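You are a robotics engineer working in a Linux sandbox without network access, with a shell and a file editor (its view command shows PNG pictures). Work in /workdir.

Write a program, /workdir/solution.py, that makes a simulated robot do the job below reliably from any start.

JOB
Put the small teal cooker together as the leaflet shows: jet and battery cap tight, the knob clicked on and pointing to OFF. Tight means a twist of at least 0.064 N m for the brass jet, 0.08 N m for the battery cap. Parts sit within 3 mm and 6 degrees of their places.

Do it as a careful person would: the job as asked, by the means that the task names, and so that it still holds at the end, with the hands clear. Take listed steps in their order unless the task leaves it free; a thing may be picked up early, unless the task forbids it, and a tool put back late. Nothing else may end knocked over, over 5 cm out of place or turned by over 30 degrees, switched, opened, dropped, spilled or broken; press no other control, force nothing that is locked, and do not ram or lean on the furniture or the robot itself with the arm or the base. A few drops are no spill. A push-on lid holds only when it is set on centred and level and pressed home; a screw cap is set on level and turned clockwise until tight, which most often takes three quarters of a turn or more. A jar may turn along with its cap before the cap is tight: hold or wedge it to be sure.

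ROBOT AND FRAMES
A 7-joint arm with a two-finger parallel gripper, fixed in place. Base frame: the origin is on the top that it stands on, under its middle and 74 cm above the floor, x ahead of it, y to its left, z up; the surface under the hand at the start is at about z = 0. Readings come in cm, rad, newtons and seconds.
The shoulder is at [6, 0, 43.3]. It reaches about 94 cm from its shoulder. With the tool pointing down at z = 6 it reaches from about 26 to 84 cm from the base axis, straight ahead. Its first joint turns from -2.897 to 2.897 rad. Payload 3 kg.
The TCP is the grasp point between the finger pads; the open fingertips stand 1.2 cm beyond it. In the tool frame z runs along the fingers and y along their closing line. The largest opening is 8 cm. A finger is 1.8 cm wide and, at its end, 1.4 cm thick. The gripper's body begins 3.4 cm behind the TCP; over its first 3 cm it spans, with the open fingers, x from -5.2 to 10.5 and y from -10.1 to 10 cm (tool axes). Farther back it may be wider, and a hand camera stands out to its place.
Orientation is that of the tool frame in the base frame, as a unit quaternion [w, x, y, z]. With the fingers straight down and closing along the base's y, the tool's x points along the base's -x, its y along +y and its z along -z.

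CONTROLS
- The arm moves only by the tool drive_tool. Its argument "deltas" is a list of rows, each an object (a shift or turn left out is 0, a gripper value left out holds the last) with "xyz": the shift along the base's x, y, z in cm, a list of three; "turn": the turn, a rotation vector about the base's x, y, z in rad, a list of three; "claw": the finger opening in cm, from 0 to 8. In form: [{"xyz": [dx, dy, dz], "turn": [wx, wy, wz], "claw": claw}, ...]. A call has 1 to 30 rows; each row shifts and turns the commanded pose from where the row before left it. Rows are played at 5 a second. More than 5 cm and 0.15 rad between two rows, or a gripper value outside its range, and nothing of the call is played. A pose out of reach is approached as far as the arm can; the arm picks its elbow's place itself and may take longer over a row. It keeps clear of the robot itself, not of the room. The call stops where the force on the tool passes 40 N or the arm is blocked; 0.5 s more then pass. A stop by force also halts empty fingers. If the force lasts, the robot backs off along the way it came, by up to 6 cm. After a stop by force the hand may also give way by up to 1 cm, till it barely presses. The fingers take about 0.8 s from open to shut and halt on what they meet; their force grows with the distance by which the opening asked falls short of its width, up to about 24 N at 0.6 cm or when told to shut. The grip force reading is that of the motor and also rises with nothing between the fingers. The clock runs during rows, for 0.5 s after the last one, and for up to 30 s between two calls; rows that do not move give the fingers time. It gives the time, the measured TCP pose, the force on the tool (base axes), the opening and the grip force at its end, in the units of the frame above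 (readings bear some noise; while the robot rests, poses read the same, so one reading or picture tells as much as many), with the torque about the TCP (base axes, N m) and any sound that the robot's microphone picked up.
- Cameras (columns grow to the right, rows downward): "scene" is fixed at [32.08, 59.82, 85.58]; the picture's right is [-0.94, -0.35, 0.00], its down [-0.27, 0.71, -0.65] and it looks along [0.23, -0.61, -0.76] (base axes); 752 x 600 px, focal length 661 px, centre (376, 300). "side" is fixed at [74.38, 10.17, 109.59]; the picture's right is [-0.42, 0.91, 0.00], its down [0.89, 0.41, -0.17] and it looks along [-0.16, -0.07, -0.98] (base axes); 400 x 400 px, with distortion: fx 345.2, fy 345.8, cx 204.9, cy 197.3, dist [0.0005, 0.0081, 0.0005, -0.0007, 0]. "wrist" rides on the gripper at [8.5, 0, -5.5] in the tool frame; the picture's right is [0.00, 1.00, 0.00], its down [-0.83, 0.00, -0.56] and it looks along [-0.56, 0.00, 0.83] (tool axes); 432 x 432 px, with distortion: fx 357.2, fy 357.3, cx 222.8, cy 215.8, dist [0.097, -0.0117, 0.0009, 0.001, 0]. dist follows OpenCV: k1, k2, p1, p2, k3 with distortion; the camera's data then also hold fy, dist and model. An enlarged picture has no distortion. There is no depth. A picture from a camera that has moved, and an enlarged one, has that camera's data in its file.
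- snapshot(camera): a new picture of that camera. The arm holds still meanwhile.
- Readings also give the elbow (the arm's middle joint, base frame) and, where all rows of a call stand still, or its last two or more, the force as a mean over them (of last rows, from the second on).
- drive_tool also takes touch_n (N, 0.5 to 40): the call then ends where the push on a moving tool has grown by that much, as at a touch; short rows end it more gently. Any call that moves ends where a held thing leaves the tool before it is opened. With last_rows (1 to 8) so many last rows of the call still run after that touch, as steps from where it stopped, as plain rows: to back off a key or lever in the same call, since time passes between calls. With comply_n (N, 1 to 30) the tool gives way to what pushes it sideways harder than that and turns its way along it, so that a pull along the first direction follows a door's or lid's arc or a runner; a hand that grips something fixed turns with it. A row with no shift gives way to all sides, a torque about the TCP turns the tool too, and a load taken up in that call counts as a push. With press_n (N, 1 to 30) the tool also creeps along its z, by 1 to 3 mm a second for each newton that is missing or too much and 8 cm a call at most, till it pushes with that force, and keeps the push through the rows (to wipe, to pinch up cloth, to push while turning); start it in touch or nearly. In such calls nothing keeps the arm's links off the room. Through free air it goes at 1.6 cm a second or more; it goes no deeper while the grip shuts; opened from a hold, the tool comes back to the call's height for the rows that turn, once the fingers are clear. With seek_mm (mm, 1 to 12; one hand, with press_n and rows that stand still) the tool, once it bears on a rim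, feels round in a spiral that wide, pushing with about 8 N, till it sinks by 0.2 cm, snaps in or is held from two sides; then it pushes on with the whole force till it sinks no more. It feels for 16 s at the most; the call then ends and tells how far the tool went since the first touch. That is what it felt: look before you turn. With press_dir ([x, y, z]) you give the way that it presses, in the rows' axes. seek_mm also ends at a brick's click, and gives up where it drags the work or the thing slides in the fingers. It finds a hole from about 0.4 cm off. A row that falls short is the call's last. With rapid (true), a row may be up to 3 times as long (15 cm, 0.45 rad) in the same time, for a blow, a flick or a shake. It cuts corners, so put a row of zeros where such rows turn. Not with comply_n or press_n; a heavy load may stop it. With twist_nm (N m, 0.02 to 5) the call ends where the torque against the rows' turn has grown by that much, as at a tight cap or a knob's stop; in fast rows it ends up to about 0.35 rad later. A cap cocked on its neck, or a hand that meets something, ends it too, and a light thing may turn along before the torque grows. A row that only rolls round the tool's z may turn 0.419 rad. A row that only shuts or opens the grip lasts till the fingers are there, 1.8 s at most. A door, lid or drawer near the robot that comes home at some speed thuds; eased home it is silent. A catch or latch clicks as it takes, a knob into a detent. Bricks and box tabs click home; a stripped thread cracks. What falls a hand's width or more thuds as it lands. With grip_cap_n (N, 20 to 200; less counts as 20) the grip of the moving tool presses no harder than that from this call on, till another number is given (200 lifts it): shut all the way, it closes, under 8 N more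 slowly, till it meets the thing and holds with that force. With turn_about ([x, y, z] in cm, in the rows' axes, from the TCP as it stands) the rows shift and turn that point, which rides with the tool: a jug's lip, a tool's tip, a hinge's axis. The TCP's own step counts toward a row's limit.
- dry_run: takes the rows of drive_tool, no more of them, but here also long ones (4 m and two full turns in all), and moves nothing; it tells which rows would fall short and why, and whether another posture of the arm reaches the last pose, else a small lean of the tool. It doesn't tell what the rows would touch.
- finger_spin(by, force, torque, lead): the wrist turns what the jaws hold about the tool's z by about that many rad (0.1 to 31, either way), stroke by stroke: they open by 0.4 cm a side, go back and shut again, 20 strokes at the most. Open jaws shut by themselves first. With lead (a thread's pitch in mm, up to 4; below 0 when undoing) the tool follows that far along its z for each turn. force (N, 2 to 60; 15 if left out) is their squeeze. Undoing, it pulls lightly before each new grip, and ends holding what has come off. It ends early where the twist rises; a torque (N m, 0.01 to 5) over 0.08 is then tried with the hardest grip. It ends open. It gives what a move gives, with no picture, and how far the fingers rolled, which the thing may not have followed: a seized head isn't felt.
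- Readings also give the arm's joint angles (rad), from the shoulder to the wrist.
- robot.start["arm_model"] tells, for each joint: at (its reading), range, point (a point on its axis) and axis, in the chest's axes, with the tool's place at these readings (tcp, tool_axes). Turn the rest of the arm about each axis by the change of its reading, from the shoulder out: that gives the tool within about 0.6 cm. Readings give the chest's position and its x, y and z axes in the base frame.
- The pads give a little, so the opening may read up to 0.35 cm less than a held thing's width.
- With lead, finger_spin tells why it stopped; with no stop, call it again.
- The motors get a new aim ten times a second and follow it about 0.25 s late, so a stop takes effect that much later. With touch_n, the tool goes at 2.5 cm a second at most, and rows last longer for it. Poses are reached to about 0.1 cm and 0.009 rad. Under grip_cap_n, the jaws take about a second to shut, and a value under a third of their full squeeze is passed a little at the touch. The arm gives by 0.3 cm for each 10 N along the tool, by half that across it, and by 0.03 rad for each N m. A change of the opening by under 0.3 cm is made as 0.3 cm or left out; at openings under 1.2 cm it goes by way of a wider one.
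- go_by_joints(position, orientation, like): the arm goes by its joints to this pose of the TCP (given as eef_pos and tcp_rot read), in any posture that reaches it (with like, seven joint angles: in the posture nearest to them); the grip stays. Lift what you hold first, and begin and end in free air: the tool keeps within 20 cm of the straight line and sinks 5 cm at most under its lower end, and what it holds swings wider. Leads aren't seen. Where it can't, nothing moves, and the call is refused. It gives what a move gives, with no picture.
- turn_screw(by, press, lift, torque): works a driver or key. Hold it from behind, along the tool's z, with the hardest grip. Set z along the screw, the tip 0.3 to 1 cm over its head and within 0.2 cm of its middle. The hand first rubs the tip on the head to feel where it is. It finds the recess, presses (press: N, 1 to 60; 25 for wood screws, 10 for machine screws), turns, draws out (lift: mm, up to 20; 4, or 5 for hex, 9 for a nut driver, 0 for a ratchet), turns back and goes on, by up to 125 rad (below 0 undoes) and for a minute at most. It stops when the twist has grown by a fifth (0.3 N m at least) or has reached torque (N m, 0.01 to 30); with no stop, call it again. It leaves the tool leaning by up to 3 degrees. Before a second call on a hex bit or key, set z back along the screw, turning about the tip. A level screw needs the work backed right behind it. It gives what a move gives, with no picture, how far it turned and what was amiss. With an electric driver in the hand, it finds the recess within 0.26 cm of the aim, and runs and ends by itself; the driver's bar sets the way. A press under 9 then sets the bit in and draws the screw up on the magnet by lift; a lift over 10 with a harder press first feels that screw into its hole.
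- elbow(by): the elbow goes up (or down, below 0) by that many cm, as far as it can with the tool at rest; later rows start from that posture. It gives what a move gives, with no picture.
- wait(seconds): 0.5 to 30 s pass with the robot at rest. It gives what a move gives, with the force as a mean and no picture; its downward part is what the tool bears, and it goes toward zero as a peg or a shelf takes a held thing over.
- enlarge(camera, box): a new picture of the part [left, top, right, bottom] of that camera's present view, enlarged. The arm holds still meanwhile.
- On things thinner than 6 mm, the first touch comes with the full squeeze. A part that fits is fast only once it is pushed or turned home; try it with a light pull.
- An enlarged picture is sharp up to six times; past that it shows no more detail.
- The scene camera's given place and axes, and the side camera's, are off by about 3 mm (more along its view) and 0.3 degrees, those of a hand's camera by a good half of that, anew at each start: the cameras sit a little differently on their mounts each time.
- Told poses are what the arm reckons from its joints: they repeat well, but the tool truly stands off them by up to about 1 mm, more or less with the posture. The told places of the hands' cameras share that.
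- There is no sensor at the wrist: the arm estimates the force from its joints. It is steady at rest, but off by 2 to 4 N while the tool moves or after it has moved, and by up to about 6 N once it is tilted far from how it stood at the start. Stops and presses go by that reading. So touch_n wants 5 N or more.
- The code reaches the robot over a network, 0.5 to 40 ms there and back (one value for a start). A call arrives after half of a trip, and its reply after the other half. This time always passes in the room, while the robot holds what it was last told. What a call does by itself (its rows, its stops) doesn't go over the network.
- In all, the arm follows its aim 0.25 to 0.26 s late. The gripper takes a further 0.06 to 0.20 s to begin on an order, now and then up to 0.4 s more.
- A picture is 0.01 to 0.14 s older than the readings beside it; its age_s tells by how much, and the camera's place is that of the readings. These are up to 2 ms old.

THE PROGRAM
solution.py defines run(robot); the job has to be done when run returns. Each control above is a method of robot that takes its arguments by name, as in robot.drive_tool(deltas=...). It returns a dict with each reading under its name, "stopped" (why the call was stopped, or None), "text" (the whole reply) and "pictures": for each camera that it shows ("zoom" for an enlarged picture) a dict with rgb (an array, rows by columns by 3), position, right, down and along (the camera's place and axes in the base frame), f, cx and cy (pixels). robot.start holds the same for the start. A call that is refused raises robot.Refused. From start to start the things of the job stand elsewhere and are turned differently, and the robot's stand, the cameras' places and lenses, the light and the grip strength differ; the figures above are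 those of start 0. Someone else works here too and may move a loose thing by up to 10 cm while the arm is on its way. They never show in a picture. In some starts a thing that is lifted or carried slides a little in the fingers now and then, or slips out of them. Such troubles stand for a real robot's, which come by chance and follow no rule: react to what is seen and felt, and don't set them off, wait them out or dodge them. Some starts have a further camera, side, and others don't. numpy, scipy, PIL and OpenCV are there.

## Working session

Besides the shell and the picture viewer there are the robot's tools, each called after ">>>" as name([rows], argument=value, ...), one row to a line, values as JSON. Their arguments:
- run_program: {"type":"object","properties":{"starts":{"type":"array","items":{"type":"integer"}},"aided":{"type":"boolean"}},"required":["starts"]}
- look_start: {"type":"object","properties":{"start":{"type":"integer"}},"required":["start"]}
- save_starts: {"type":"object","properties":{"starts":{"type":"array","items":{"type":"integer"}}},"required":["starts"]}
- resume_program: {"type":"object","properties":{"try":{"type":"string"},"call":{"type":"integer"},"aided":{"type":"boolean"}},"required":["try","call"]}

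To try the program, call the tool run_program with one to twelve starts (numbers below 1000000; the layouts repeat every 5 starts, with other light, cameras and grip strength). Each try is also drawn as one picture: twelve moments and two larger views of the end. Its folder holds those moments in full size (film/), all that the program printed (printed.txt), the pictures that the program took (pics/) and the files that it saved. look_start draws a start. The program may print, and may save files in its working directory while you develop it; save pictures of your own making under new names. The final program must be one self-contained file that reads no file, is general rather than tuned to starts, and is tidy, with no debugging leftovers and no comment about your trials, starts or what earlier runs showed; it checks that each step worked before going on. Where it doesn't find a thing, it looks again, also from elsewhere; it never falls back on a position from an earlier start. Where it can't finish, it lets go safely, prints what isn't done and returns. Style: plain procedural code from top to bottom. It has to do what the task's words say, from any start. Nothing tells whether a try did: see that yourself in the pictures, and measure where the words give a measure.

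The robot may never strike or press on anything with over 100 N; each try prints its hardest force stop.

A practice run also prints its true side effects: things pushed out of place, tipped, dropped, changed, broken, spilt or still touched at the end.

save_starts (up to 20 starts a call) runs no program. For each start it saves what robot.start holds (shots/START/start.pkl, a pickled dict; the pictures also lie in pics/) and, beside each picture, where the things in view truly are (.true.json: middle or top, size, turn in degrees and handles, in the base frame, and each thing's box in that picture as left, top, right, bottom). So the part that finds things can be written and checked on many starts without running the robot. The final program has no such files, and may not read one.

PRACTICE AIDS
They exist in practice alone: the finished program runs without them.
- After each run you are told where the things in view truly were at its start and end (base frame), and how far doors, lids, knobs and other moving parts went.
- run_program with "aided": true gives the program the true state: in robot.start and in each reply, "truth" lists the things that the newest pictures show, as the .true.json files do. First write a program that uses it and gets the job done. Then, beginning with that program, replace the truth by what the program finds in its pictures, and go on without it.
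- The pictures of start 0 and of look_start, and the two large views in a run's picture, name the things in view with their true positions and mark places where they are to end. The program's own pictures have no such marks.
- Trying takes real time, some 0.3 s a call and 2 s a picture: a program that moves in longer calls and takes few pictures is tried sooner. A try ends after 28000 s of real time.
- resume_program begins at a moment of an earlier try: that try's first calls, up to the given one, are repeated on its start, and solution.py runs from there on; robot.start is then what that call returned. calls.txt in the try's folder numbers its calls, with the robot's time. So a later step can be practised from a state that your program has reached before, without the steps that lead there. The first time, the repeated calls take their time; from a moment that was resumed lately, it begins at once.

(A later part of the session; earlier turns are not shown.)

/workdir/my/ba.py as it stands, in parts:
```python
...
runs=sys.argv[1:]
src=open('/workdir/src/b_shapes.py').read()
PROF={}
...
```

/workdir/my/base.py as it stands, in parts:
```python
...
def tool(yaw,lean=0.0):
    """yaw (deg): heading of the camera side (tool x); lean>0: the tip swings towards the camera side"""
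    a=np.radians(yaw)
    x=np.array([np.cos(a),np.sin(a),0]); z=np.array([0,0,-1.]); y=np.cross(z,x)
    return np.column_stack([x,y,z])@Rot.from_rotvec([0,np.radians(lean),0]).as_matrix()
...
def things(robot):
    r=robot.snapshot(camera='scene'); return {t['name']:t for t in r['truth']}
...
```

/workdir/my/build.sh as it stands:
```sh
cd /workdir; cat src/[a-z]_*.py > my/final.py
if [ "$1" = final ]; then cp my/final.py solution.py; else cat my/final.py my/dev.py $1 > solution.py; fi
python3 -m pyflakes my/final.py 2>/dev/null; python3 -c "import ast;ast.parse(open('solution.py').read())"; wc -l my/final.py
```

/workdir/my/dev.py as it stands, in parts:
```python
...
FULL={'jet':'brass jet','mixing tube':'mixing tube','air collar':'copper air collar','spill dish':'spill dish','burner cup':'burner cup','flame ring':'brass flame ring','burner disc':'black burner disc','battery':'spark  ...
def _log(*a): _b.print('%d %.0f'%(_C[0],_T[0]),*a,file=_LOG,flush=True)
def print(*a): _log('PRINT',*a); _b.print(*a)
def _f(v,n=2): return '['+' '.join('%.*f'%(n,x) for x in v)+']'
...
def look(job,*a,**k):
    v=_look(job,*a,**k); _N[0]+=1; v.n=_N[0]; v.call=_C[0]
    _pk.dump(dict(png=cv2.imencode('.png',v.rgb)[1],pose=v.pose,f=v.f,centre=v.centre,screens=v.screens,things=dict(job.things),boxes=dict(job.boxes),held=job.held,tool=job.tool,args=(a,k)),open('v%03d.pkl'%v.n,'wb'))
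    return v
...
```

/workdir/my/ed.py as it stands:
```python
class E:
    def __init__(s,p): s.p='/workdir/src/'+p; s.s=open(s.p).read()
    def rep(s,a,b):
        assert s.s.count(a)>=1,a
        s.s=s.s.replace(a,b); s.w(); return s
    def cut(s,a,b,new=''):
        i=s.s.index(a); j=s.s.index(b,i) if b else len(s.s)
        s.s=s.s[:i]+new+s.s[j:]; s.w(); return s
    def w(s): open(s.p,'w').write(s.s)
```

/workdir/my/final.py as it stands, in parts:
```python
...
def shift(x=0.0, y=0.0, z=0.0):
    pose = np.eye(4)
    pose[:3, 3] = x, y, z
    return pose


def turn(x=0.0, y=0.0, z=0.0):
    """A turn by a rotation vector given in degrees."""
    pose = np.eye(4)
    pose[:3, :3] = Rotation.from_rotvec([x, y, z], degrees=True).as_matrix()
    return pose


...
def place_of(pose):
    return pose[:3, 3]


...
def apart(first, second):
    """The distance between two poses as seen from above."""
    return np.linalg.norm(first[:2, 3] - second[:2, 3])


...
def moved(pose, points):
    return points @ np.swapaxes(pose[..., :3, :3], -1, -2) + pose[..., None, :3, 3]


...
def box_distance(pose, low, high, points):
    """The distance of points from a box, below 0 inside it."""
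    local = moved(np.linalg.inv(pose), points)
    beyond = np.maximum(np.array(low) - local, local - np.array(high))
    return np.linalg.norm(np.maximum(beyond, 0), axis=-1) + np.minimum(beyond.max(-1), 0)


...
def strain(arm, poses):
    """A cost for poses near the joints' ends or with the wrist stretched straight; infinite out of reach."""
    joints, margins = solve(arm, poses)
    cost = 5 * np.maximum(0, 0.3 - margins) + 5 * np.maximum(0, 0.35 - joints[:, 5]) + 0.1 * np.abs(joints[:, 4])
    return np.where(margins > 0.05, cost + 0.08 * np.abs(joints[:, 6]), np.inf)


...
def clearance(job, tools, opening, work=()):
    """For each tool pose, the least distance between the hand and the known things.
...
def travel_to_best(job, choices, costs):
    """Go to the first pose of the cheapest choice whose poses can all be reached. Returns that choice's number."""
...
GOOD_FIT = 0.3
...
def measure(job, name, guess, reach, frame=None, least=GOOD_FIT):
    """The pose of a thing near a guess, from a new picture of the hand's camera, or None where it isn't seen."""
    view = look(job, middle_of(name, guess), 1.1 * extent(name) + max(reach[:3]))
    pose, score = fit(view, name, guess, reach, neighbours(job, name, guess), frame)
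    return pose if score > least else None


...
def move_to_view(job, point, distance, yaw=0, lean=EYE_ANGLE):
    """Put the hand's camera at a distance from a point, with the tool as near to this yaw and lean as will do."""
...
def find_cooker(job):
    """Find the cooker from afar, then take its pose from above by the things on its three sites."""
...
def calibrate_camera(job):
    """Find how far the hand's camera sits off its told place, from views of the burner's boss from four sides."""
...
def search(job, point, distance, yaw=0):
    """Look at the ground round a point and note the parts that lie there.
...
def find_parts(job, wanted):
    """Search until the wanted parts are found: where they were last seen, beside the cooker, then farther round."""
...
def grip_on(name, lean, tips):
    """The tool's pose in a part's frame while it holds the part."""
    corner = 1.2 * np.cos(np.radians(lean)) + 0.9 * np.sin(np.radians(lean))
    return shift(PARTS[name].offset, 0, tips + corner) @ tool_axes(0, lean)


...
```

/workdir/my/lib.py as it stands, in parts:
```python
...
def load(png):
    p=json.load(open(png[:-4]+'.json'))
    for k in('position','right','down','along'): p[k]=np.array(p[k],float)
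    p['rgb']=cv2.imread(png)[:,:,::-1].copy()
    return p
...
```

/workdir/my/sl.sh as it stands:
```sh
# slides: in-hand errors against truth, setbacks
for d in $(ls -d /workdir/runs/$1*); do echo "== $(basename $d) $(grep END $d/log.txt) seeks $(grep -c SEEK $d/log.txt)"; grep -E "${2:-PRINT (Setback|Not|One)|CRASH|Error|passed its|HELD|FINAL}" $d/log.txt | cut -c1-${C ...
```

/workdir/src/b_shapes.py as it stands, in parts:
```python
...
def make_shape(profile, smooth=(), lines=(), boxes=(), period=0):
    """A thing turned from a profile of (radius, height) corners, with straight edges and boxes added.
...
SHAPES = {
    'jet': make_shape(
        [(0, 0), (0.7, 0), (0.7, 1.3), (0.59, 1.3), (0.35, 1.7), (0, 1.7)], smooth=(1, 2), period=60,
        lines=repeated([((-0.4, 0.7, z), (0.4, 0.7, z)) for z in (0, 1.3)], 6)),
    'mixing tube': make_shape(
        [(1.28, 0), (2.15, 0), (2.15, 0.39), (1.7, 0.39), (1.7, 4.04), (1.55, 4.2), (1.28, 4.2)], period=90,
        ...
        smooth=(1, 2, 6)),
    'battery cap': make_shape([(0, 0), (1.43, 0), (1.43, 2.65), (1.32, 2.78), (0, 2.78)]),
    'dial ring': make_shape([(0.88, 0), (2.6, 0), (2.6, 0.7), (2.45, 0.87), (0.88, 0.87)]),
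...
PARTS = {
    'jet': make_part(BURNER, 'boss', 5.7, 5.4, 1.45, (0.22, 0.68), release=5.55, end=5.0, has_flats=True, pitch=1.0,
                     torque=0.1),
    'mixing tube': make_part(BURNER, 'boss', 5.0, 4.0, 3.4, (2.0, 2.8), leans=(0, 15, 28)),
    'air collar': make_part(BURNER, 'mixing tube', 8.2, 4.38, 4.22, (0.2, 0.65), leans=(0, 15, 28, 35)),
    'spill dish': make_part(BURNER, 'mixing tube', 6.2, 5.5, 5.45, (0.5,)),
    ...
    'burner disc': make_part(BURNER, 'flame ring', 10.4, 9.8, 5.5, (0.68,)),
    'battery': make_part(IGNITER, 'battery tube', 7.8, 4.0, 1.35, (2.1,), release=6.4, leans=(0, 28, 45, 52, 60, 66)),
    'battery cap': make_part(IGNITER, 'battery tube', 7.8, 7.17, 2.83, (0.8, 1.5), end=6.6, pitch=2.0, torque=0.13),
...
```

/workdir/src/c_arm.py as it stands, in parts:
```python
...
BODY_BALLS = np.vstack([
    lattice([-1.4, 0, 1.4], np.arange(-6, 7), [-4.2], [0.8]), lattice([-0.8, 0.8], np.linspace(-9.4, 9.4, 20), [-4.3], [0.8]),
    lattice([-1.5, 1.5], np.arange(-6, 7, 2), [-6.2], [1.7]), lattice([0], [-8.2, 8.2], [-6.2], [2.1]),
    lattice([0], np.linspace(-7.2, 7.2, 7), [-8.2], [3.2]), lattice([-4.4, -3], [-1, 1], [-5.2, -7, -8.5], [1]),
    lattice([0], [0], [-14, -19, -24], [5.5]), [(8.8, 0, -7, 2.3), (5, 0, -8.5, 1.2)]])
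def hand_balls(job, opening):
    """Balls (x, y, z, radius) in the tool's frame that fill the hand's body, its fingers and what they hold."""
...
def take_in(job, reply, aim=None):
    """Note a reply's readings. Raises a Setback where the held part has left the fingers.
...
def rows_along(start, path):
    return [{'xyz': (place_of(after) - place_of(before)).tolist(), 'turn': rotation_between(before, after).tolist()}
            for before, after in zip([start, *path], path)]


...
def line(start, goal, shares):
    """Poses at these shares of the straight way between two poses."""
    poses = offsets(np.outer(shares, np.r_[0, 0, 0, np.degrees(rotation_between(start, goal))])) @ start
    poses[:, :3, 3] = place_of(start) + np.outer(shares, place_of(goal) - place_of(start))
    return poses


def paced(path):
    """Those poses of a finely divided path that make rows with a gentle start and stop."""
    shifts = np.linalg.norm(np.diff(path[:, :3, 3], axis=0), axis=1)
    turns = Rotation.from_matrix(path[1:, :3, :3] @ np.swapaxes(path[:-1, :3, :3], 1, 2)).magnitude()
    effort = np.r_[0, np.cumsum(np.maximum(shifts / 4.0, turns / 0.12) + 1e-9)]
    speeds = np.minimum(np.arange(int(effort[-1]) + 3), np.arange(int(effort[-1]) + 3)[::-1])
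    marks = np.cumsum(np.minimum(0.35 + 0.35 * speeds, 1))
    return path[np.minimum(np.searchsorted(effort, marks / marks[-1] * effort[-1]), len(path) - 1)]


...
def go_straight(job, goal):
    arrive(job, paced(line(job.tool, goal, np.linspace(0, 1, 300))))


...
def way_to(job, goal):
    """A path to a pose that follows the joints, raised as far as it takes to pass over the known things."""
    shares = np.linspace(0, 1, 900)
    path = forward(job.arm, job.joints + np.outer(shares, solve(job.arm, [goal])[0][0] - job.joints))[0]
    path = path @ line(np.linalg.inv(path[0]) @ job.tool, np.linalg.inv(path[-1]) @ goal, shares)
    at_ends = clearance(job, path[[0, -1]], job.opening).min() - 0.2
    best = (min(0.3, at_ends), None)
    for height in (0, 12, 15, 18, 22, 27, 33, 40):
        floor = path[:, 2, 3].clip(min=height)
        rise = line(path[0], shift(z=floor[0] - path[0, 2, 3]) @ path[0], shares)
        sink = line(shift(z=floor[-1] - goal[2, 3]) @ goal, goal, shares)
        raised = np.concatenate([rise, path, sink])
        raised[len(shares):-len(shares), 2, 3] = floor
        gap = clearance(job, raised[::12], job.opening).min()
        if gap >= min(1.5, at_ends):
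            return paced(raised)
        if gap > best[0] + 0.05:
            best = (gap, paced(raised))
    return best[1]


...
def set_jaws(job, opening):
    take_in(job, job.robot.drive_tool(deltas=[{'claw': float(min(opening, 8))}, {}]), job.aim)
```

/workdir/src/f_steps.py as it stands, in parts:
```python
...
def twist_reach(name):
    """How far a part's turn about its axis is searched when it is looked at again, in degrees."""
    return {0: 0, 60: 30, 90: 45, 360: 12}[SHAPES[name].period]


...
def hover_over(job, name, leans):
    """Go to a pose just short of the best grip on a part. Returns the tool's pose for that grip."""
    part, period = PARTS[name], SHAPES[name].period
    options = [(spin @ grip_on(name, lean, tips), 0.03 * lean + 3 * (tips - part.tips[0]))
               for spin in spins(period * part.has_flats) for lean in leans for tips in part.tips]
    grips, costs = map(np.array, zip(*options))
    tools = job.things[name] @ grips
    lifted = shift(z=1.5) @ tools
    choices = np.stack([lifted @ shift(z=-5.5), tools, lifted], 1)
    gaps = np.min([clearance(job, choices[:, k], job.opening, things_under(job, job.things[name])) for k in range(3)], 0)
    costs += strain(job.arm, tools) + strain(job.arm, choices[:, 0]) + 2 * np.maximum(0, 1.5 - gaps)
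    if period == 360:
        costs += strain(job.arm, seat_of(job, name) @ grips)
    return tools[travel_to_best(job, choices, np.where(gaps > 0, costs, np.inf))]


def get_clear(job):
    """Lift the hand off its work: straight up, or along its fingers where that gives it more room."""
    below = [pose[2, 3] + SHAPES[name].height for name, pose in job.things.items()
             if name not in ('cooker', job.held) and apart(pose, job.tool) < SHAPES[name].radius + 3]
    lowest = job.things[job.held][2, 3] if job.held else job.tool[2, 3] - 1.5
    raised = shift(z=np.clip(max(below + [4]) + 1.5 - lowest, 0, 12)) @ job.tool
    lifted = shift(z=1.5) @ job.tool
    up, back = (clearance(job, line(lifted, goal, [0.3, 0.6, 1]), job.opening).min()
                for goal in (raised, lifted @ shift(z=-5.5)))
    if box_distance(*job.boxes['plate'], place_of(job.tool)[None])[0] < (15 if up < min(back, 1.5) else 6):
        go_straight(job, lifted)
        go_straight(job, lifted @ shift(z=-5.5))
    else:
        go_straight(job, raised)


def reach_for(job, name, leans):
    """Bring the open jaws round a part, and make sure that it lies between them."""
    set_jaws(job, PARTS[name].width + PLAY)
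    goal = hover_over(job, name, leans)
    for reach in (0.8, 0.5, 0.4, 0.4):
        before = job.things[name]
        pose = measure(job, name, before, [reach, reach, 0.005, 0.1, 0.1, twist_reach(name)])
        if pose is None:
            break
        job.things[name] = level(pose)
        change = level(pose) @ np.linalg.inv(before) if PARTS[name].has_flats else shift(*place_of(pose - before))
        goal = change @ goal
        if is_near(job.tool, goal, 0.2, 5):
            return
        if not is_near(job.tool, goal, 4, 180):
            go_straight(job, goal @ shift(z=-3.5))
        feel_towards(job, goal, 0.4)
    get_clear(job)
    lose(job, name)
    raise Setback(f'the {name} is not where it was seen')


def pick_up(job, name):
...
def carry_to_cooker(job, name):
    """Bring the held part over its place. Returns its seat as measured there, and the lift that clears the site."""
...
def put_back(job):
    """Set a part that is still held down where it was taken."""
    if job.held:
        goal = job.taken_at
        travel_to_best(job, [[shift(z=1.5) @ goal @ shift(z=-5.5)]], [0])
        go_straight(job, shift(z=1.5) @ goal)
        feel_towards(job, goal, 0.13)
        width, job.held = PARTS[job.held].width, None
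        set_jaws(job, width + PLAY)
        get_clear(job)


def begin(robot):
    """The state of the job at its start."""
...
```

```bash
cd /workdir/my; cat > e.py <<'EOF'
from ed import E
b=E('b_shapes.py')
b.rep("make_shape([(0, 0), (1.43, 0), (1.43, 2.65), (1.32, 2.78), (0, 2.78)])","make_shape([(0, 0), (1.45, 0), (1.46, 2.62), (1.42, 2.74), (0, 2.8)], smooth=(2,))")
b.rep("1.35, (2.1,), release=6.4,","1.35, (1.6, 2.3), release=6.9,")
c=E('c_arm.py')
c.rep('''def paced(path):
    """Those poses of a finely divided path that make rows with a gentle start and stop."""''','''def paced(job, path):
    """Those poses of a finely divided path that make rows with a gentle start and stop, slower with a load."""''')
c.rep("shifts / 4.0,","shifts / (2.5 if job.held else 4.0),").rep("paced(line(","paced(job, line(").rep("paced(raised)","paced(job, raised)")
f=E('f_steps.py')
f.cut("def get_clear","def reach_for",'''def backed_off(tools):
    """Poses from which the hand comes to low grips, and to which it draws back: behind and above them."""
    ahead = tools[..., :3, 2] * [1, 1, 0]
    behind = tools @ shift(z=-4)
    behind[..., :3, 3] += [0, 0, 1.5] - 2 * ahead
    return behind


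def get_clear(job):
    """Lift the hand off its work: straight up, or backwards where the robot's stand is in the way."""
    below = [pose[2, 3] + SHAPES[name].height for name, pose in job.things.items()
             if name not in ('cooker', job.held) and apart(pose, job.tool) < SHAPES[name].radius + 3]
    lowest = job.things[job.held][2, 3] if job.held else job.tool[2, 3] - 1.5
    raised = shift(z=np.clip(max(below + [4]) + 1.5 - lowest, 0, 12)) @ job.tool
    balls = hand_balls(job, job.opening)[len(BODY_BALLS):]
    rising = moved(line(job.tool, raised, [0.3, 0.6, 1]), balls[:, :3])
    if lowest > 5 or (box_distance(*job.boxes['plate'], rising) - balls[:, 3]).min() > 2:
        go_straight(job, raised)
        return
    behind = backed_off(job.tool)
    if job.held:
        go_straight(job, shift(z=max(0, 2.45 - lowest)) @ job.tool)
    go_straight(job, shift(*place_of(behind - job.tool) * [0.4, 0.4, 0.1]) @ job.tool)
    go_straight(job, behind)


''')
f.rep('''    lifted = shift(z=1.5) @ tools
    choices = np.stack([lifted @ shift(z=-5.5), tools, lifted], 1)
''','''    choices = np.stack([backed_off(tools), tools, shift(z=1.5) @ tools], 1)
''')
f.rep("[[shift(z=1.5) @ goal @ shift(z=-5.5)]]","[[backed_off(goal)]]")
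f.rep("goal @ shift(z=-3.5))","goal @ shift(z=-3.3))")
f.rep('''    for reach in (0.8, 0.5, 0.4, 0.4):
        before = job.things[name]
        pose = measure(job, name, before, [reach, reach, 0.005, 0.1, 0.1, twist_reach(name)])
''','''    for reach, least in ((0.8, GOOD_FIT), (0.5, 0.22), (0.4, 0.22), (0.4, 0.22)):
        before = job.things[name]
        pose = measure(job, name, before, [reach, reach, 0.005, 0.1, 0.1, twist_reach(name)], least=least)
''')
EOF
python3 e.py; cat > x6.py <<'EOF'

def _run(robot):
    job=begin(robot); find_cooker(job); calibrate_camera(job); find_parts(job,list(PARTS))
    rng=np.random.default_rng(int(job.mount[0,3]*1e6)%1000)
    class Dropped(Exception): pass
    global arrive
    a0=arrive; armed=[False]
    def arrive(job,path):
        if not(armed[0] and job.held and len(path)>6): return a0(job,path)
        rows=rows_along(job.aim,path[:28]); k=int(rng.integers(1,max(2,int(len(rows)*.7)))); rows[k]['claw']=min(8,PARTS[job.held].width+2.5)
        z=(path[k]@job.grip)[:3,3]; job.held=None; take_in(job,job.robot.drive_tool(deltas=rows[:k+3])); raise Dropped(z)
    for name in ['pot rest','battery cap','battery','knob','dial ring','jet','mixing tube','air collar','burner disc','flame ring','burner cup','spill dish']:
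        try:
            armed[0]=False; pick_up(job,name); armed[0]=True; job.done=[]
            PARTS[name].guide='boss'; carry_to_cooker(job,name)
            _b.print('not dropped',name); break
        except Dropped as e:
            armed[0]=False; z=e.args[0]; job.robot.wait(seconds=1.5); go_straight(job,shift(z=10)@job.tool)
            try: move_to_view(job,np.r_[z[:2],3],32)
            except Setback: pass
            v=look(job); c=_C[0]; t=_TRUTH.get(FULL[name])
            if t[0]==c:
                t=t[1]; _log('DROP',name,'from',_f(z,0),'to',_f(t['centre'],1),'tilt',t['tilt'],'v',v.n); job.things[name]=shift(*t['centre'][:2],t['foot_top_z'][0])@turn(z=t['yaw'])
            else: _log('DROP',name,'from',_f(z,0),'gone','v',v.n); job.things.pop(name,None)
        except Setback as e:
            _log('DROP',name,'setback',e); job.held=None; armed[0]=False; set_jaws(job,8); get_clear(job)
EOF
cd ..; sh my/build.sh my/x6.py
```

```text
1215 my/final.py
```

>>> run_program(starts=[0,1,3,4], aided=true)

```text
start 0: the program ran to its end; ended at 275 s after 226 calls; force stops 0; side effects: none; picture: runs/028_start0/film.png
truly, at the start (base frame, cm): small teal cooker middle [49.9, -8.3, 4.2], turned 136.0 degrees; mixing tube middle [39.9, 11.6, 3.1], turned 138.0 degrees; copper air collar middle [33.7, 16.9, 1.7], turned 138.0 degrees; spill dish middle [27.7, 5.4, 1.8], turned 138.0 degrees; burner cup middle [26.2, 22.3, 2.1], turned 138.0 degrees; brass flame ring middle [42.1, 19.8, 1.9], turned 138.0 degrees; black burner disc middle [35.0, 25.9, 1.7], turned 138.0 degrees; black pot rest middle [65.6, -31.6, 4.3], turned 135.0 degrees; spark battery middle [15.4, 11.0, 3.5], turned 138.0 degrees; chrome dial ring middle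 [83.0, -25.7, 1.5], turned 135.0 degrees; brass jet middle [71.0, -13.7, 1.9], turned 135.0 degrees; battery cap middle [20.0, 16.0, 2.4], turned 138.0 degrees; pointer knob middle [76.9, -19.6, 2.3], turned 135.0 degrees; cooker leaflet middle [29.3, -29.4, 13.3], turned 132.0 degrees
truly, at the end (base frame, cm): small teal cooker middle [49.9, -8.3, 4.2], turned 136.0 degrees; mixing tube middle [43.8, 7.0, 2.6], turned 144.0 degrees; copper air collar middle [38.7, 13.4, 1.7], turned 129.0 degrees; spill dish middle [34.8, 4.7, 1.8], turned 140.0 degrees; burner cup middle [39.8, 16.3, 2.8], turned 117.0 degrees; brass flame ring middle [43.9, 21.4, 1.9], turned -104.0 degrees; black burner disc middle [46.5, 11.8, 2.3], turned 116.0 degrees; black pot rest middle [65.5, -25.6, 4.3], turned 172.0 degrees; spark battery middle [15.4, 11.0, 3.5], turned 138.0 degrees; chrome dial ring middle [67.8, 0.7, 0.5], turned 43.0 degrees; brass jet middle [66.4, -14.6, 1.8], turned -145.0 degrees; battery cap middle [46.8, 8.4, 1.4], turned -28.0 degrees; pointer knob middle [75.2, -15.3, 2.3], turned 137.0 degrees; cooker parts board middle [30.0, 14.0, 1.1], turned 138.0 degrees; cooker leaflet middle [29.3, -29.4, 13.3], turned 132.0 degrees

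start 1: the program crashed; ended at 163 s after 142 calls; force stops 0; side effects: sv mixer is still touched; picture: runs/028_start1/film.png
truly, at the start (base frame, cm): small teal cooker middle [28.3, -40.1, 4.2], turned 87.0 degrees; mixing tube middle [33.9, -20.9, 3.1], turned 90.0 degrees; copper air collar middle [33.7, -12.7, 1.7], turned 90.0 degrees; spill dish middle [21.1, -16.0, 1.8], turned 90.0 degrees; burner cup middle [32.6, -3.6, 2.1], turned 90.0 degrees; brass flame ring middle [41.5, -17.0, 1.9], turned 90.0 degrees; black burner disc middle [41.3, -7.6, 1.7], turned 90.0 degrees; black pot rest middle [23.2, -68.2, 4.3], turned 90.0 degrees; spark battery middle [17.0, -3.2, 3.5], turned 90.0 degrees; chrome dial ring middle [39.8, -76.3, 1.5], turned 90.0 degrees; brass jet middle [39.6, -59.3, 1.9], turned 90.0 degrees; battery cap middle [23.8, -3.1, 2.4], turned 90.0 degrees; pointer knob middle [39.7, -67.6, 2.3], turned 90.0 degrees; cooker parts board middle [29.1, -11.9, 1.1], turned 90.0 degrees
truly, at the end (base frame, cm): small teal cooker middle [28.3, -40.1, 4.2], turned 87.0 degrees; mixing tube middle [33.9, -18.0, 3.3], turned 92.0 degrees; copper air collar middle [33.7, -12.7, 1.7], turned 90.0 degrees; spill dish middle [21.1, -16.0, 1.8], turned 90.0 degrees; burner cup middle [32.6, -3.6, 2.1], turned 90.0 degrees; brass flame ring middle [41.5, -17.0, 1.9], turned 90.0 degrees; black burner disc middle [41.3, -7.6, 1.7], turned 90.0 degrees; black pot rest middle [26.5, -62.3, 4.3], turned 139.0 degrees; spark battery middle [17.0, -3.2, 3.5], turned 90.0 degrees; chrome dial ring middle [39.9, -76.3, 1.5], turned 90.0 degrees; brass jet middle [32.2, -50.5, 7.1], turned 88.0 degrees; battery cap middle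 [23.8, -3.1, 2.4], turned 89.0 degrees; pointer knob middle [41.2, -50.7, 8.3], turned 83.0 degrees; cooker parts board middle [29.1, -11.9, 1.1], turned 90.0 degrees
Traceback (most recent call last):
  File "solution.py", line 1289, in _run
    armed[0]=False; pick_up(job,name); armed[0]=True; job.done=[]
                    ~~~~~~~^^^^^^^^^^
  File "solution.py", line 1256, in g
    _g=job.grip; r=f(job,*a,**k)
                   ~^^^^^^^^^^^^
  File "solution.py", line 984, in pick_up
    reach_for(job, name, PARTS[name].leans)
    ~~~~~~~~~^^^^^^^^^^^^^^^^^^^^^^^^^^^^^^
  File "solution.py", line 976, in reach_for
    go_straight(job, goal @ shift(z=-3.3))
    ~~~~~~~~~~~^^^^^^^^^^^^^^^^^^^^^^^^^^^
  File "solution.py", line 387, in go_straight
    arrive(job, paced(job, line(job.tool, goal, np.linspace(0, 1, 300))))
    ~~~~~~^^^^^^^^^^^^^^^^^^^^^^^^^^^^^^^^^^^^^^^^^^^^^^^^^^^^^^^^^^^^^^^
  File "solution.py", line 1284, in arrive
    if not(armed[0] and job.held and len(path)>6): return a0(job,path)
                                                          ~~^^^^^^^^^^
  File "solution.py", line 383, in arrive
    raise Setback('the arm fell short of a pose')
<run_path>.Setback: the arm fell short of a pose

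During handling of the above exception, another exception occurred:

Traceback (most recent call last):
  File "solution.py", line 1270, in run
    try: _run(_Proxy(robot))
         ~~~~^^^^^^^^^^^^^^^
  File "solution.py", line 1301, in _run
    _log('DROP',name,'setback',e); job.held=None; armed[0]=False; set_jaws(job,8); get_clear(job)
                                                                                   ~~~~~~~~~^^^^^
  File "solution.py", line 952, in get_clear
    go_straight(job, raised)
    ~~~~~~~~~~~^^^^^^^^^^^^^
  File "solution.py", line 387, in go_straight
    arrive(job, paced(job, line(job.tool, goal, np.linspace(0, 1, 300))))
    ~~~~~~^^^^^^^^^^^^^^^^^^^^^^^^^^^^^^^^^^^^^^^^^^^^^^^^^^^^^^^^^^^^^^^
  File "solution.py", line 1284, in arrive
    if not(armed[0] and job.held and len(path)>6): return a0(job,path)
                                                          ~~^^^^^^^^^^
  File "solution.py", line 383, in arrive
    raise Setback('the arm fell short of a pose')
<run_path>.Setback: the arm fell short of a pose

start 3: the program ran to its end; ended at 283 s after 232 calls; force stops 0; side effects: sv cell on the floor; picture: runs/028_start3/film.png
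truly, at the start (base frame, cm): small teal cooker middle [49.8, -6.2, 4.2], turned 140.0 degrees; mixing tube middle [39.6, 11.2, 3.1], turned 134.0 degrees; copper air collar middle [33.7, 17.0, 1.7], turned 134.0 degrees; spill dish middle [26.9, 5.9, 1.8], turned 134.0 degrees; burner cup middle [26.7, 22.8, 2.1], turned 134.0 degrees; brass flame ring middle [42.4, 19.2, 1.9], turned 134.0 degrees; black burner disc middle [35.8, 25.8, 1.7], turned 134.0 degrees; black pot rest middle [66.0, -31.4, 4.3], turned 134.0 degrees; spark battery middle [15.1, 12.4, 3.5], turned 134.0 degrees; chrome dial ring middle [83.6, -25.8, 1.5], turned 134.0 degrees; brass jet middle [71.8, -13.6, 1.9], turned 134.0 degrees; battery cap middle [20.0, 17.1, 2.4], turned 134.0 degrees; pointer knob middle [77.6, -19.6, 2.3], turned 134.0 degrees; cooker leaflet middle [26.3, -29.8, 13.3], turned 130.0 degrees
truly, at the end (base frame, cm): small teal cooker middle [49.8, -6.2, 4.2], turned 140.0 degrees; mixing tube middle [46.6, 4.3, 8.3], turned 123.0 degrees; copper air collar middle [33.7, 16.8, 1.7], turned 134.0 degrees; spill dish middle [33.8, 2.5, 4.0], turned 112.0 degrees; burner cup middle [38.8, 16.1, 2.1], turned 108.0 degrees; brass flame ring middle [47.9, 9.4, 7.1], turned 147.0 degrees; black burner disc middle [45.4, 14.4, 1.7], turned 114.0 degrees; black pot rest middle [66.4, -28.1, 4.3], turned 154.0 degrees; spark battery middle [87.2, 19.8, -73.3], turned 154.0 degrees; chrome dial ring middle [83.7, -25.8, 1.5], turned 132.0 degrees; brass jet middle [58.8, -8.3, 7.1], turned 62.0 degrees; battery cap middle [42.3, 19.4, 2.4], turned 121.0 degrees; pointer knob middle [66.0, -1.7, 8.3], turned 127.0 degrees; cooker parts board middle [29.9, 14.4, 1.1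], turned 134.0 degrees; cooker leaflet middle [26.3, -29.8, 13.3], turned 130.0 degrees

start 4: the program ran to its end; ended at 273 s after 234 calls; force stops 0; side effects: none; picture: runs/028_start4/film.png
truly, at the start (base frame, cm): small teal cooker middle [28.6, -39.1, 4.2], turned 89.0 degrees; mixing tube middle [35.5, -19.5, 3.1], turned 91.0 degrees; copper air collar middle [35.1, -11.3, 1.7], turned 91.0 degrees; spill dish middle [22.6, -14.7, 1.8], turned 91.0 degrees; burner cup middle [34.0, -2.2, 2.1], turned 91.0 degrees; brass flame ring middle [43.0, -15.5, 1.9], turned 91.0 degrees; black burner disc middle [42.6, -6.1, 1.7], turned 91.0 degrees; black pot rest middle [23.5, -67.2, 4.3], turned 90.0 degrees; spark battery middle [18.4, -1.9, 3.5], turned 91.0 degrees; chrome dial ring middle [40.0, -75.3, 1.5], turned 90.0 degrees; brass jet middle [39.9, -58.3, 1.9], turned 90.0 degrees; battery cap middle [25.2, -1.8, 2.4], turned 91.0 degrees; pointer knob middle [39.9, -66.6, 2.3], turned 90.0 degrees; cooker parts board middle [30.5, -10.5, 1.1], turned 91.0 degrees
truly, at the end (base frame, cm): small teal cooker middle [28.6, -39.1, 4.2], turned 89.0 degrees; mixing tube middle [30.8, -24.4, 2.7], turned -4.0 degrees; copper air collar middle [35.3, -23.0, 1.7], turned 75.0 degrees; spill dish middle [24.8, -18.5, 2.9], turned 93.0 degrees; burner cup middle [33.8, -2.3, 2.1], turned 91.0 degrees; brass flame ring middle [35.3, -30.7, 7.1], turned 73.0 degrees; black burner disc middle [42.7, -6.3, 1.7], turned 91.0 degrees; black pot rest middle [24.9, -65.2, 4.3], turned 104.0 degrees; spark battery middle [18.4, -2.0, 3.5], turned 91.0 degrees; chrome dial ring middle [47.6, -63.9, 1.0], turned 38.0 degrees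; brass jet middle [30.6, -53.0, 0.8], turned -99.0 degrees; battery cap middle [29.9, -9.5, 2.4], turned -165.0 degrees; pointer knob middle [42.3, -55.8, 2.3], turned 88.0 degrees; cooker parts board middle [30.5, -10.5, 1.1], turned 91.0 degrees; cooker leaflet middle [-4.0, -42.4, 13.3], turned 100.0 degrees
```

```bash
cd /workdir; sh my/sl.sh 028 DROP; tail -42 runs/028_start1/log.txt | grep -E " \. |GRIP" | tail -7 | cut -c1-330
```

```text
== 028_start0 226 275 END real 471 cpu 27 seeks 0
55 60 DROP pot rest from [65 -25 9] to [65.5 -25.6 4.3] tilt 0 v 27
71 83 DROP battery cap from [45 16 10] to [47.0 11.1 1.4] tilt 180 v 30
80 94 DROP battery setback the battery is not where it was seen
98 118 DROP knob from [75 -15 7] to [75.2 -15.3 2.3] tilt 0 v 35
114 143 DROP dial ring from [68 1 11] to [67.8 0.7 0.5] tilt 0 v 38
130 162 DROP jet from [63 -14 10] to [66.4 -14.6 1.8] tilt 82 v 41
146 180 DROP mixing tube from [45 7 9] to [43.8 7.0 2.6] tilt 16 v 44
162 199 DROP air collar from [40 13 10] to [38.7 13.4 1.7] tilt 0 v 47
178 218 DROP burner disc from [48 11 10] to [46.6 11.9 2.2] tilt 18 v 50
194 236 DROP flame ring from [46 13 10] to [43.9 21.4 1.9] tilt 180 v 53
210 256 DROP burner cup from [39 15 10] to [39.8 16.3 2.8] tilt 25 v 56
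226 275 DROP spill dish from [35 4 10] to [34.8 4.7 1.8] tilt 0 v 59
== 028_start1  seeks 0
55 56 DROP pot rest from [27 -62 12] to [27.3 -62.1 6.8] tilt 16 v 28
71 75 DROP battery cap from [24 -3 8] to [23.8 -3.1 2.4] tilt 0 v 31
78 76 DROP battery setback there is no clear way to the pose that is needed
96 103 DROP knob from [41 -48 10] to [41.2 -50.7 8.3] tilt 24 v 34
112 127 DROP dial ring from [40 -76 10] to [39.9 -76.3 1.5] tilt 0 v 37
128 146 DROP jet from [31 -49 9] to [32.2 -50.5 7.1] tilt 0 v 40
133 151 DROP mixing tube setback the mixing tube is not where it was seen
140 160 DROP air collar setback the arm fell short of a pose
    _log('DROP',name,'setback',e); job.held=None; armed[0]=False; set_jaws(job,8); get_clear(job)
== 028_start3 232 283 END real 489 cpu 28 seeks 0
54 56 DROP pot rest from [66 -28 6] to [66.4 -28.1 4.3] tilt 0 v 27
70 78 DROP battery cap from [45 18 10] to [42.4 19.2 3.0] tilt 50 v 30
88 100 DROP battery from [51 10 12] to [87.2 19.8 -73.3] tilt 90 v 33
104 120 DROP knob from [64 -1 11] to [66.0 -1.7 8.3] tilt 26 v 36
120 144 DROP dial ring from [84 -26 8] to [83.7 -25.8 1.5] tilt 0 v 39
136 167 DROP jet from [58 -8 11] to [58.8 -8.3 7.1] tilt 0 v 42
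152 188 DROP mixing tube from [46 4 9] to [46.6 4.3 8.3] tilt 0 v 45
168 206 DROP air collar from [34 17 11] to [33.7 16.8 1.7] tilt 0 v 48
184 224 DROP burner disc from [45 15 13] to [44.9 15.0 2.2] tilt 17 v 51
200 245 DROP flame ring from [48 9 13] to [47.9 9.4 7.1] tilt 0 v 54
216 264 DROP burner cup from [39 16 13] to [38.8 16.1 2.1] tilt 0 v 57
232 283 DROP spill dish from [36 2 13] to [33.8 2.5 4.0] tilt 23 v 60
== 028_start4 234 273 END real 458 cpu 28 seeks 0
56 56 DROP pot rest from [25 -65 12] to [24.9 -65.2 4.3] tilt 0 v 28
72 77 DROP battery cap from [32 -6 10] to [29.9 -9.5 2.4] tilt 180 v 31
88 94 DROP battery from [18 -2 8] to [18.4 -2.0 3.5] tilt 0 v 34
104 117 DROP knob from [42 -55 10] to [42.3 -55.8 2.3] tilt 0 v 37
120 140 DROP dial ring from [45 -62 11] to [47.6 -63.9 1.0] tilt 12 v 40
136 160 DROP jet from [32 -49 11] to [30.6 -53.0 0.8] tilt 90 v 43
152 180 DROP mixing tube from [34 -31 9] to [34.5 -29.1 8.3] tilt 0 v 46
168 198 DROP air collar from [35 -23 13] to [35.3 -23.0 1.7] tilt 0 v 49
184 216 DROP burner disc from [43 -6 11] to [42.7 -6.3 1.7] tilt 0 v 52
200 235 DROP flame ring from [34 -34 13] to [35.3 -30.7 7.1] tilt 0 v 55
216 252 DROP burner cup from [34 -2 11] to [33.8 -2.3 2.1] tilt 0 v 58
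234 273 DROP spill dish from [25 -19 13] to [24.8 -18.5 2.9] tilt 13 v 61
```

```bash
cd /workdir; grep -E "^(7[2-9]|80) " runs/028_start0/log.txt | grep -vE " fit | > " | cut -c1-250;  echo; grep -E "^7[2-8] " runs/028_start1/log.txt | grep -vE " fit | > " | cut -c1-200; echo; grep -E "^(129|13[0-9]|140) " runs/028_start1/log.txt | grep -vE " fit | > " | cut -c1-230
```

```text
72 84 . drive_tool 2  [48.04 17.94 25.67] F [1.2 -0.5 0.8] op 2.53 J [0.27 0.33 0.14 2.08 -0.04 1.33 0.03]  
74 88 . drive_tool 11  [19.61 11.01 8.45] F [1.9 1.5 0.9] op 2.53 J [0.22 0.45 0.20 2.83 0.37 0.64 0.04]  
74 88 GRIP battery yaw -180 lean 45
75 88 FIT v31 reach_for |battery| s 0.65 [15.43 11.01 1.00] yaw -0.0 tilt 0.0 d [0.01 -0.00 0.00] t 0.1 TRUE err [0.03 0.01 0.00] tilt 0 yaw 138.0
76 89 . drive_tool 3  [17.73 10.99 6.41] F [2.8 -0.7 -0.4] op 2.53 J [0.22 0.54 0.22 2.83 0.41 0.54 0.02]  
77 91 . drive_tool 9 touch [15.37 11.00 4.04] F [2.6 -1.0 1.7] op 2.53 J [0.22 0.66 0.26 2.84 0.45 0.41 0.00]  
78 91 FIT v32 reach_for |battery| s 0.00 [15.43 11.01 1.00] yaw -0.0 tilt 0.0 d [0.00 0.00 0.00] t 0.0 TRUE err [0.03 0.01 0.00] tilt 0 yaw 138.0
79 93 . drive_tool 3  [17.03 11.01 4.41] F [0.0 -0.2 1.2] op 2.53 J [0.23 0.63 0.22 2.81 0.42 0.47 0.01]  
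80 94 . drive_tool 4  [19.56 11.00 8.37] F [0.4 -0.3 1.0] op 2.53 J [0.23 0.45 0.19 2.83 0.37 0.63 0.05]  
80 94 DROP battery setback the battery is not where it was seen

72 76 . drive_tool 2  [32.92 -4.69 24.06] F [-0.4 -0.6 -0.9] op 2.53 J [-0.30 0.09 0.13 2.55 -0.01 1.35 0.01]  
73 76 DRY would fall short: row 8, 9 (row 8: the arm would meet the robot's body; short by 2.5 cm and 0.0 rad; no clear posture reaches the last pose from here;
74 76 DRY would fall short: row 8, 9 (row 8: the arm would meet the robot's body; short by 2.8 cm and 0.0 rad; no clear posture reaches the last pose from here;
75 76 DRY would fall short: row 8, 9 (row 8: the arm would meet the robot's body; short by 3.0 cm and 0.0 rad; no clear posture reaches the last pose from here;
76 76 DRY would fall short: row 8, 9 (row 8: the arm would meet the robot's body; short by 3.3 cm and 0.0 rad; no clear posture reaches the last pose from here;
77 76 DRY would fall short: row 8, 9 (row 8: the arm would meet the robot's body; short by 3.4 cm and 0.0 rad; no clear posture reaches the last pose from here;
78 76 DRY would fall short: row 10 (row 10: the arm would meet the robot's body; short by 1.1 cm and 0.0 rad; no clear posture reaches the last pose from here; 
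78 76 DROP battery setback there is no clear way to the pose that is needed

129 147 . drive_tool 2  [33.08 -52.65 25.61] F [1.8 -1.2 -2.0] op 4.59 J [-0.92 0.73 -0.23 1.43 0.13 1.60 -0.08]  
131 150 . drive_tool 12  [34.53 -22.31 9.76] F [0.9 -1.1 -0.9] op 4.59 J [-0.59 0.41 -0.05 2.62 0.45 0.37 0.13]  
131 150 GRIP mixing tube yaw 111 lean 15
132 150 FIT v41 reach_for |mixing tube| s 0.03 [33.19 -21.21 1.00] yaw 17.9 tilt 0.0 d [-0.83 -0.34 -0.00] t 0.3 TRUE err [-1.21 -3.31 0.00] tilt 0 yaw 91.0
133 151 . drive_tool 3  [34.53 -22.32 9.75] F [1.1 -1.2 -0.8] op 4.59 J [-0.59 0.41 -0.05 2.61 0.45 0.38 0.13]  
133 151 DROP mixing tube setback the mixing tube is not where it was seen
134 153 . drive_tool 2  [34.54 -22.32 9.75] F [1.0 -1.2 -0.8] op 8.0 J [-0.59 0.41 -0.05 2.61 0.45 0.38 0.13]  
135 154 . drive_tool 3  [34.54 -22.32 9.75] F [1.0 -1.2 -0.7] op 8.0 J [-0.59 0.41 -0.05 2.61 0.45 0.38 0.13]  
136 156 . drive_tool 2  [34.53 -22.33 9.74] F [1.0 -1.2 -0.7] op 5.38 J [-0.59 0.41 -0.05 2.61 0.45 0.38 0.13]  
138 158 . drive_tool 10  [36.40 -13.68 7.71] F [1.2 0.0 -0.8] op 5.38 J [-0.37 0.50 -0.04 2.52 -0.02 0.61 -0.04]  
138 158 GRIP air collar yaw 160 lean 28
139 158 FIT v42 reach_for |air collar| s 0.65 [33.72 -12.66 1.01] yaw 0.0 tilt 0.0 d [-0.04 -0.01 0.00] t 0.2 TRUE err [0.02 0.04 0.01] tilt 0 yaw 90.0
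140 160 . drive_tool 3  [35.78 -13.37 6.58] F [6.6 -0.2 27.7] op 5.38 J [-0.34 0.52 -0.05 2.54 -0.03 0.56 -0.01]  
140 160 DROP air collar setback the arm fell short of a pose
```

```bash
cd /workdir; cat > my/x7.py <<'EOF'

def _run(robot):
    job=begin(robot); find_cooker(job); search(job,moved(job.things['cooker'],np.array([[30,7,1.]]))[0],36)
    name='battery'; set_jaws(job,2.55); B=shift(*place_of(job.things[name]))
    travel_to_best(job,[[shift(9,0,9)@B@grip_on(name,55,2)@np.eye(4) if 0 else shift(9,0,9)@B@turn(z=180)@grip_on(name,55,2)]],[0]); out=[]
    for tips in (1.6,2.4,3.5):
        for lean in (45,52,60,66):
            for yaw in range(140,221,10):
                T=B@turn(z=yaw)@grip_on(name,lean,tips); ch=[backed_off(T),T,shift(z=1.45)@T]
                g=clearance(job,ch,2.55,[name]).min(); st=strain(job.arm,ch).max()
                if g<-1.5 or not np.isfinite(st): out.append((tips,lean,yaw,g,st,None,ch)); continue
                r=job.robot.dry_run(deltas=rows_along(job.aim,ch))
                out.append((tips,lean,yaw,g,st,r['text'],ch))
    _pk.dump((out,{k:v for k,v in vars(job).items() if k!='robot'}),open('dry.pkl','wb'))
EOF
sh my/build.sh my/x7.py
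```

```text
1215 my/final.py
```

>>> run_program(starts=[1,3])

```text
start 1: the program ran to its end; ended at 19 s after 112 calls; force stops 0; side effects: none; picture: runs/029_start1/film.png
truly, at the start (base frame, cm): small teal cooker middle [28.3, -40.1, 4.2], turned 87.0 degrees; mixing tube middle [33.9, -20.9, 3.1], turned 90.0 degrees; copper air collar middle [33.7, -12.7, 1.7], turned 90.0 degrees; spill dish middle [21.1, -16.0, 1.8], turned 90.0 degrees; burner cup middle [32.6, -3.6, 2.1], turned 90.0 degrees; brass flame ring middle [41.5, -17.0, 1.9], turned 90.0 degrees; black burner disc middle [41.3, -7.6, 1.7], turned 90.0 degrees; black pot rest middle [23.2, -68.2, 4.3], turned 90.0 degrees; spark battery middle [17.0, -3.2, 3.5], turned 90.0 degrees; chrome dial ring middle [39.8, -76.3, 1.5], turned 90.0 degrees; brass jet middle [39.6, -59.3, 1.9], turned 90.0 degrees; battery cap middle [23.8, -3.1, 2.4], turned 90.0 degrees; pointer knob middle [39.7, -67.6, 2.3], turned 90.0 degrees; cooker parts board middle [29.1, -11.9, 1.1], turned 90.0 degrees
truly, at the end (base frame, cm): small teal cooker middle [28.3, -40.1, 4.2], turned 87.0 degrees; mixing tube middle [33.9, -20.9, 3.1], turned 90.0 degrees; copper air collar middle [33.7, -12.7, 1.7], turned 90.0 degrees; spill dish middle [21.1, -16.0, 1.8], turned 90.0 degrees; burner cup middle [32.6, -3.6, 2.1], turned 90.0 degrees; brass flame ring middle [41.5, -17.0, 1.9], turned 90.0 degrees; black burner disc middle [41.3, -7.6, 1.7], turned 90.0 degrees; black pot rest middle [23.2, -68.2, 4.3], turned 90.0 degrees; spark battery middle [17.0, -3.2, 3.5], turned 90.0 degrees; chrome dial ring middle [39.8, -76.3, 1.5], turned 90.0 degrees; brass jet middle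 [39.6, -59.3, 1.9], turned 90.0 degrees; battery cap middle [23.8, -3.1, 2.4], turned 90.0 degrees; pointer knob middle [39.7, -67.6, 2.3], turned 90.0 degrees; cooker parts board middle [29.1, -11.9, 1.1], turned 90.0 degrees

start 3: the program ran to its end; ended at 17 s after 81 calls; force stops 0; side effects: none; picture: runs/029_start3/film.png
truly, at the start (base frame, cm): small teal cooker middle [49.8, -6.2, 4.2], turned 140.0 degrees; mixing tube middle [39.6, 11.2, 3.1], turned 134.0 degrees; copper air collar middle [33.7, 17.0, 1.7], turned 134.0 degrees; spill dish middle [26.9, 5.9, 1.8], turned 134.0 degrees; burner cup middle [26.7, 22.8, 2.1], turned 134.0 degrees; brass flame ring middle [42.4, 19.2, 1.9], turned 134.0 degrees; black burner disc middle [35.8, 25.8, 1.7], turned 134.0 degrees; black pot rest middle [66.0, -31.4, 4.3], turned 134.0 degrees; spark battery middle [15.1, 12.4, 3.5], turned 134.0 degrees; chrome dial ring middle [83.6, -25.8, 1.5], turned 134.0 degrees; brass jet middle [71.8, -13.6, 1.9], turned 134.0 degrees; battery cap middle [20.0, 17.1, 2.4], turned 134.0 degrees; pointer knob middle [77.6, -19.6, 2.3], turned 134.0 degrees; cooker leaflet middle [26.3, -29.8, 13.3], turned 130.0 degrees
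truly, at the end (base frame, cm): small teal cooker middle [49.8, -6.2, 4.2], turned 140.0 degrees; mixing tube middle [39.6, 11.2, 3.1], turned 134.0 degrees; copper air collar middle [33.7, 17.0, 1.7], turned 134.0 degrees; spill dish middle [26.9, 5.9, 1.8], turned 134.0 degrees; burner cup middle [26.7, 22.8, 2.1], turned 134.0 degrees; brass flame ring middle [42.4, 19.2, 1.9], turned 134.0 degrees; black burner disc middle [35.8, 25.8, 1.7], turned 134.0 degrees; black pot rest middle [66.0, -31.4, 4.3], turned 134.0 degrees; spark battery middle [15.1, 12.4, 3.5], turned 134.0 degrees; chrome dial ring middle [83.6, -25.8, 1.5], turned 134.0 degrees; brass jet middle [71.8, -13.6, 1.9], turned 134.0 degrees; battery cap middle [20.0, 17.1, 2.4], turned 134.0 degrees; pointer knob middle [77.6, -19.6, 2.3], turned 134.0 degrees; cooker parts board middle [29.9, 14.4, 1.1], turned 134.0 degrees; cooker leaflet middle [26.3, -29.8, 13.3], turned 130.0 degrees
```

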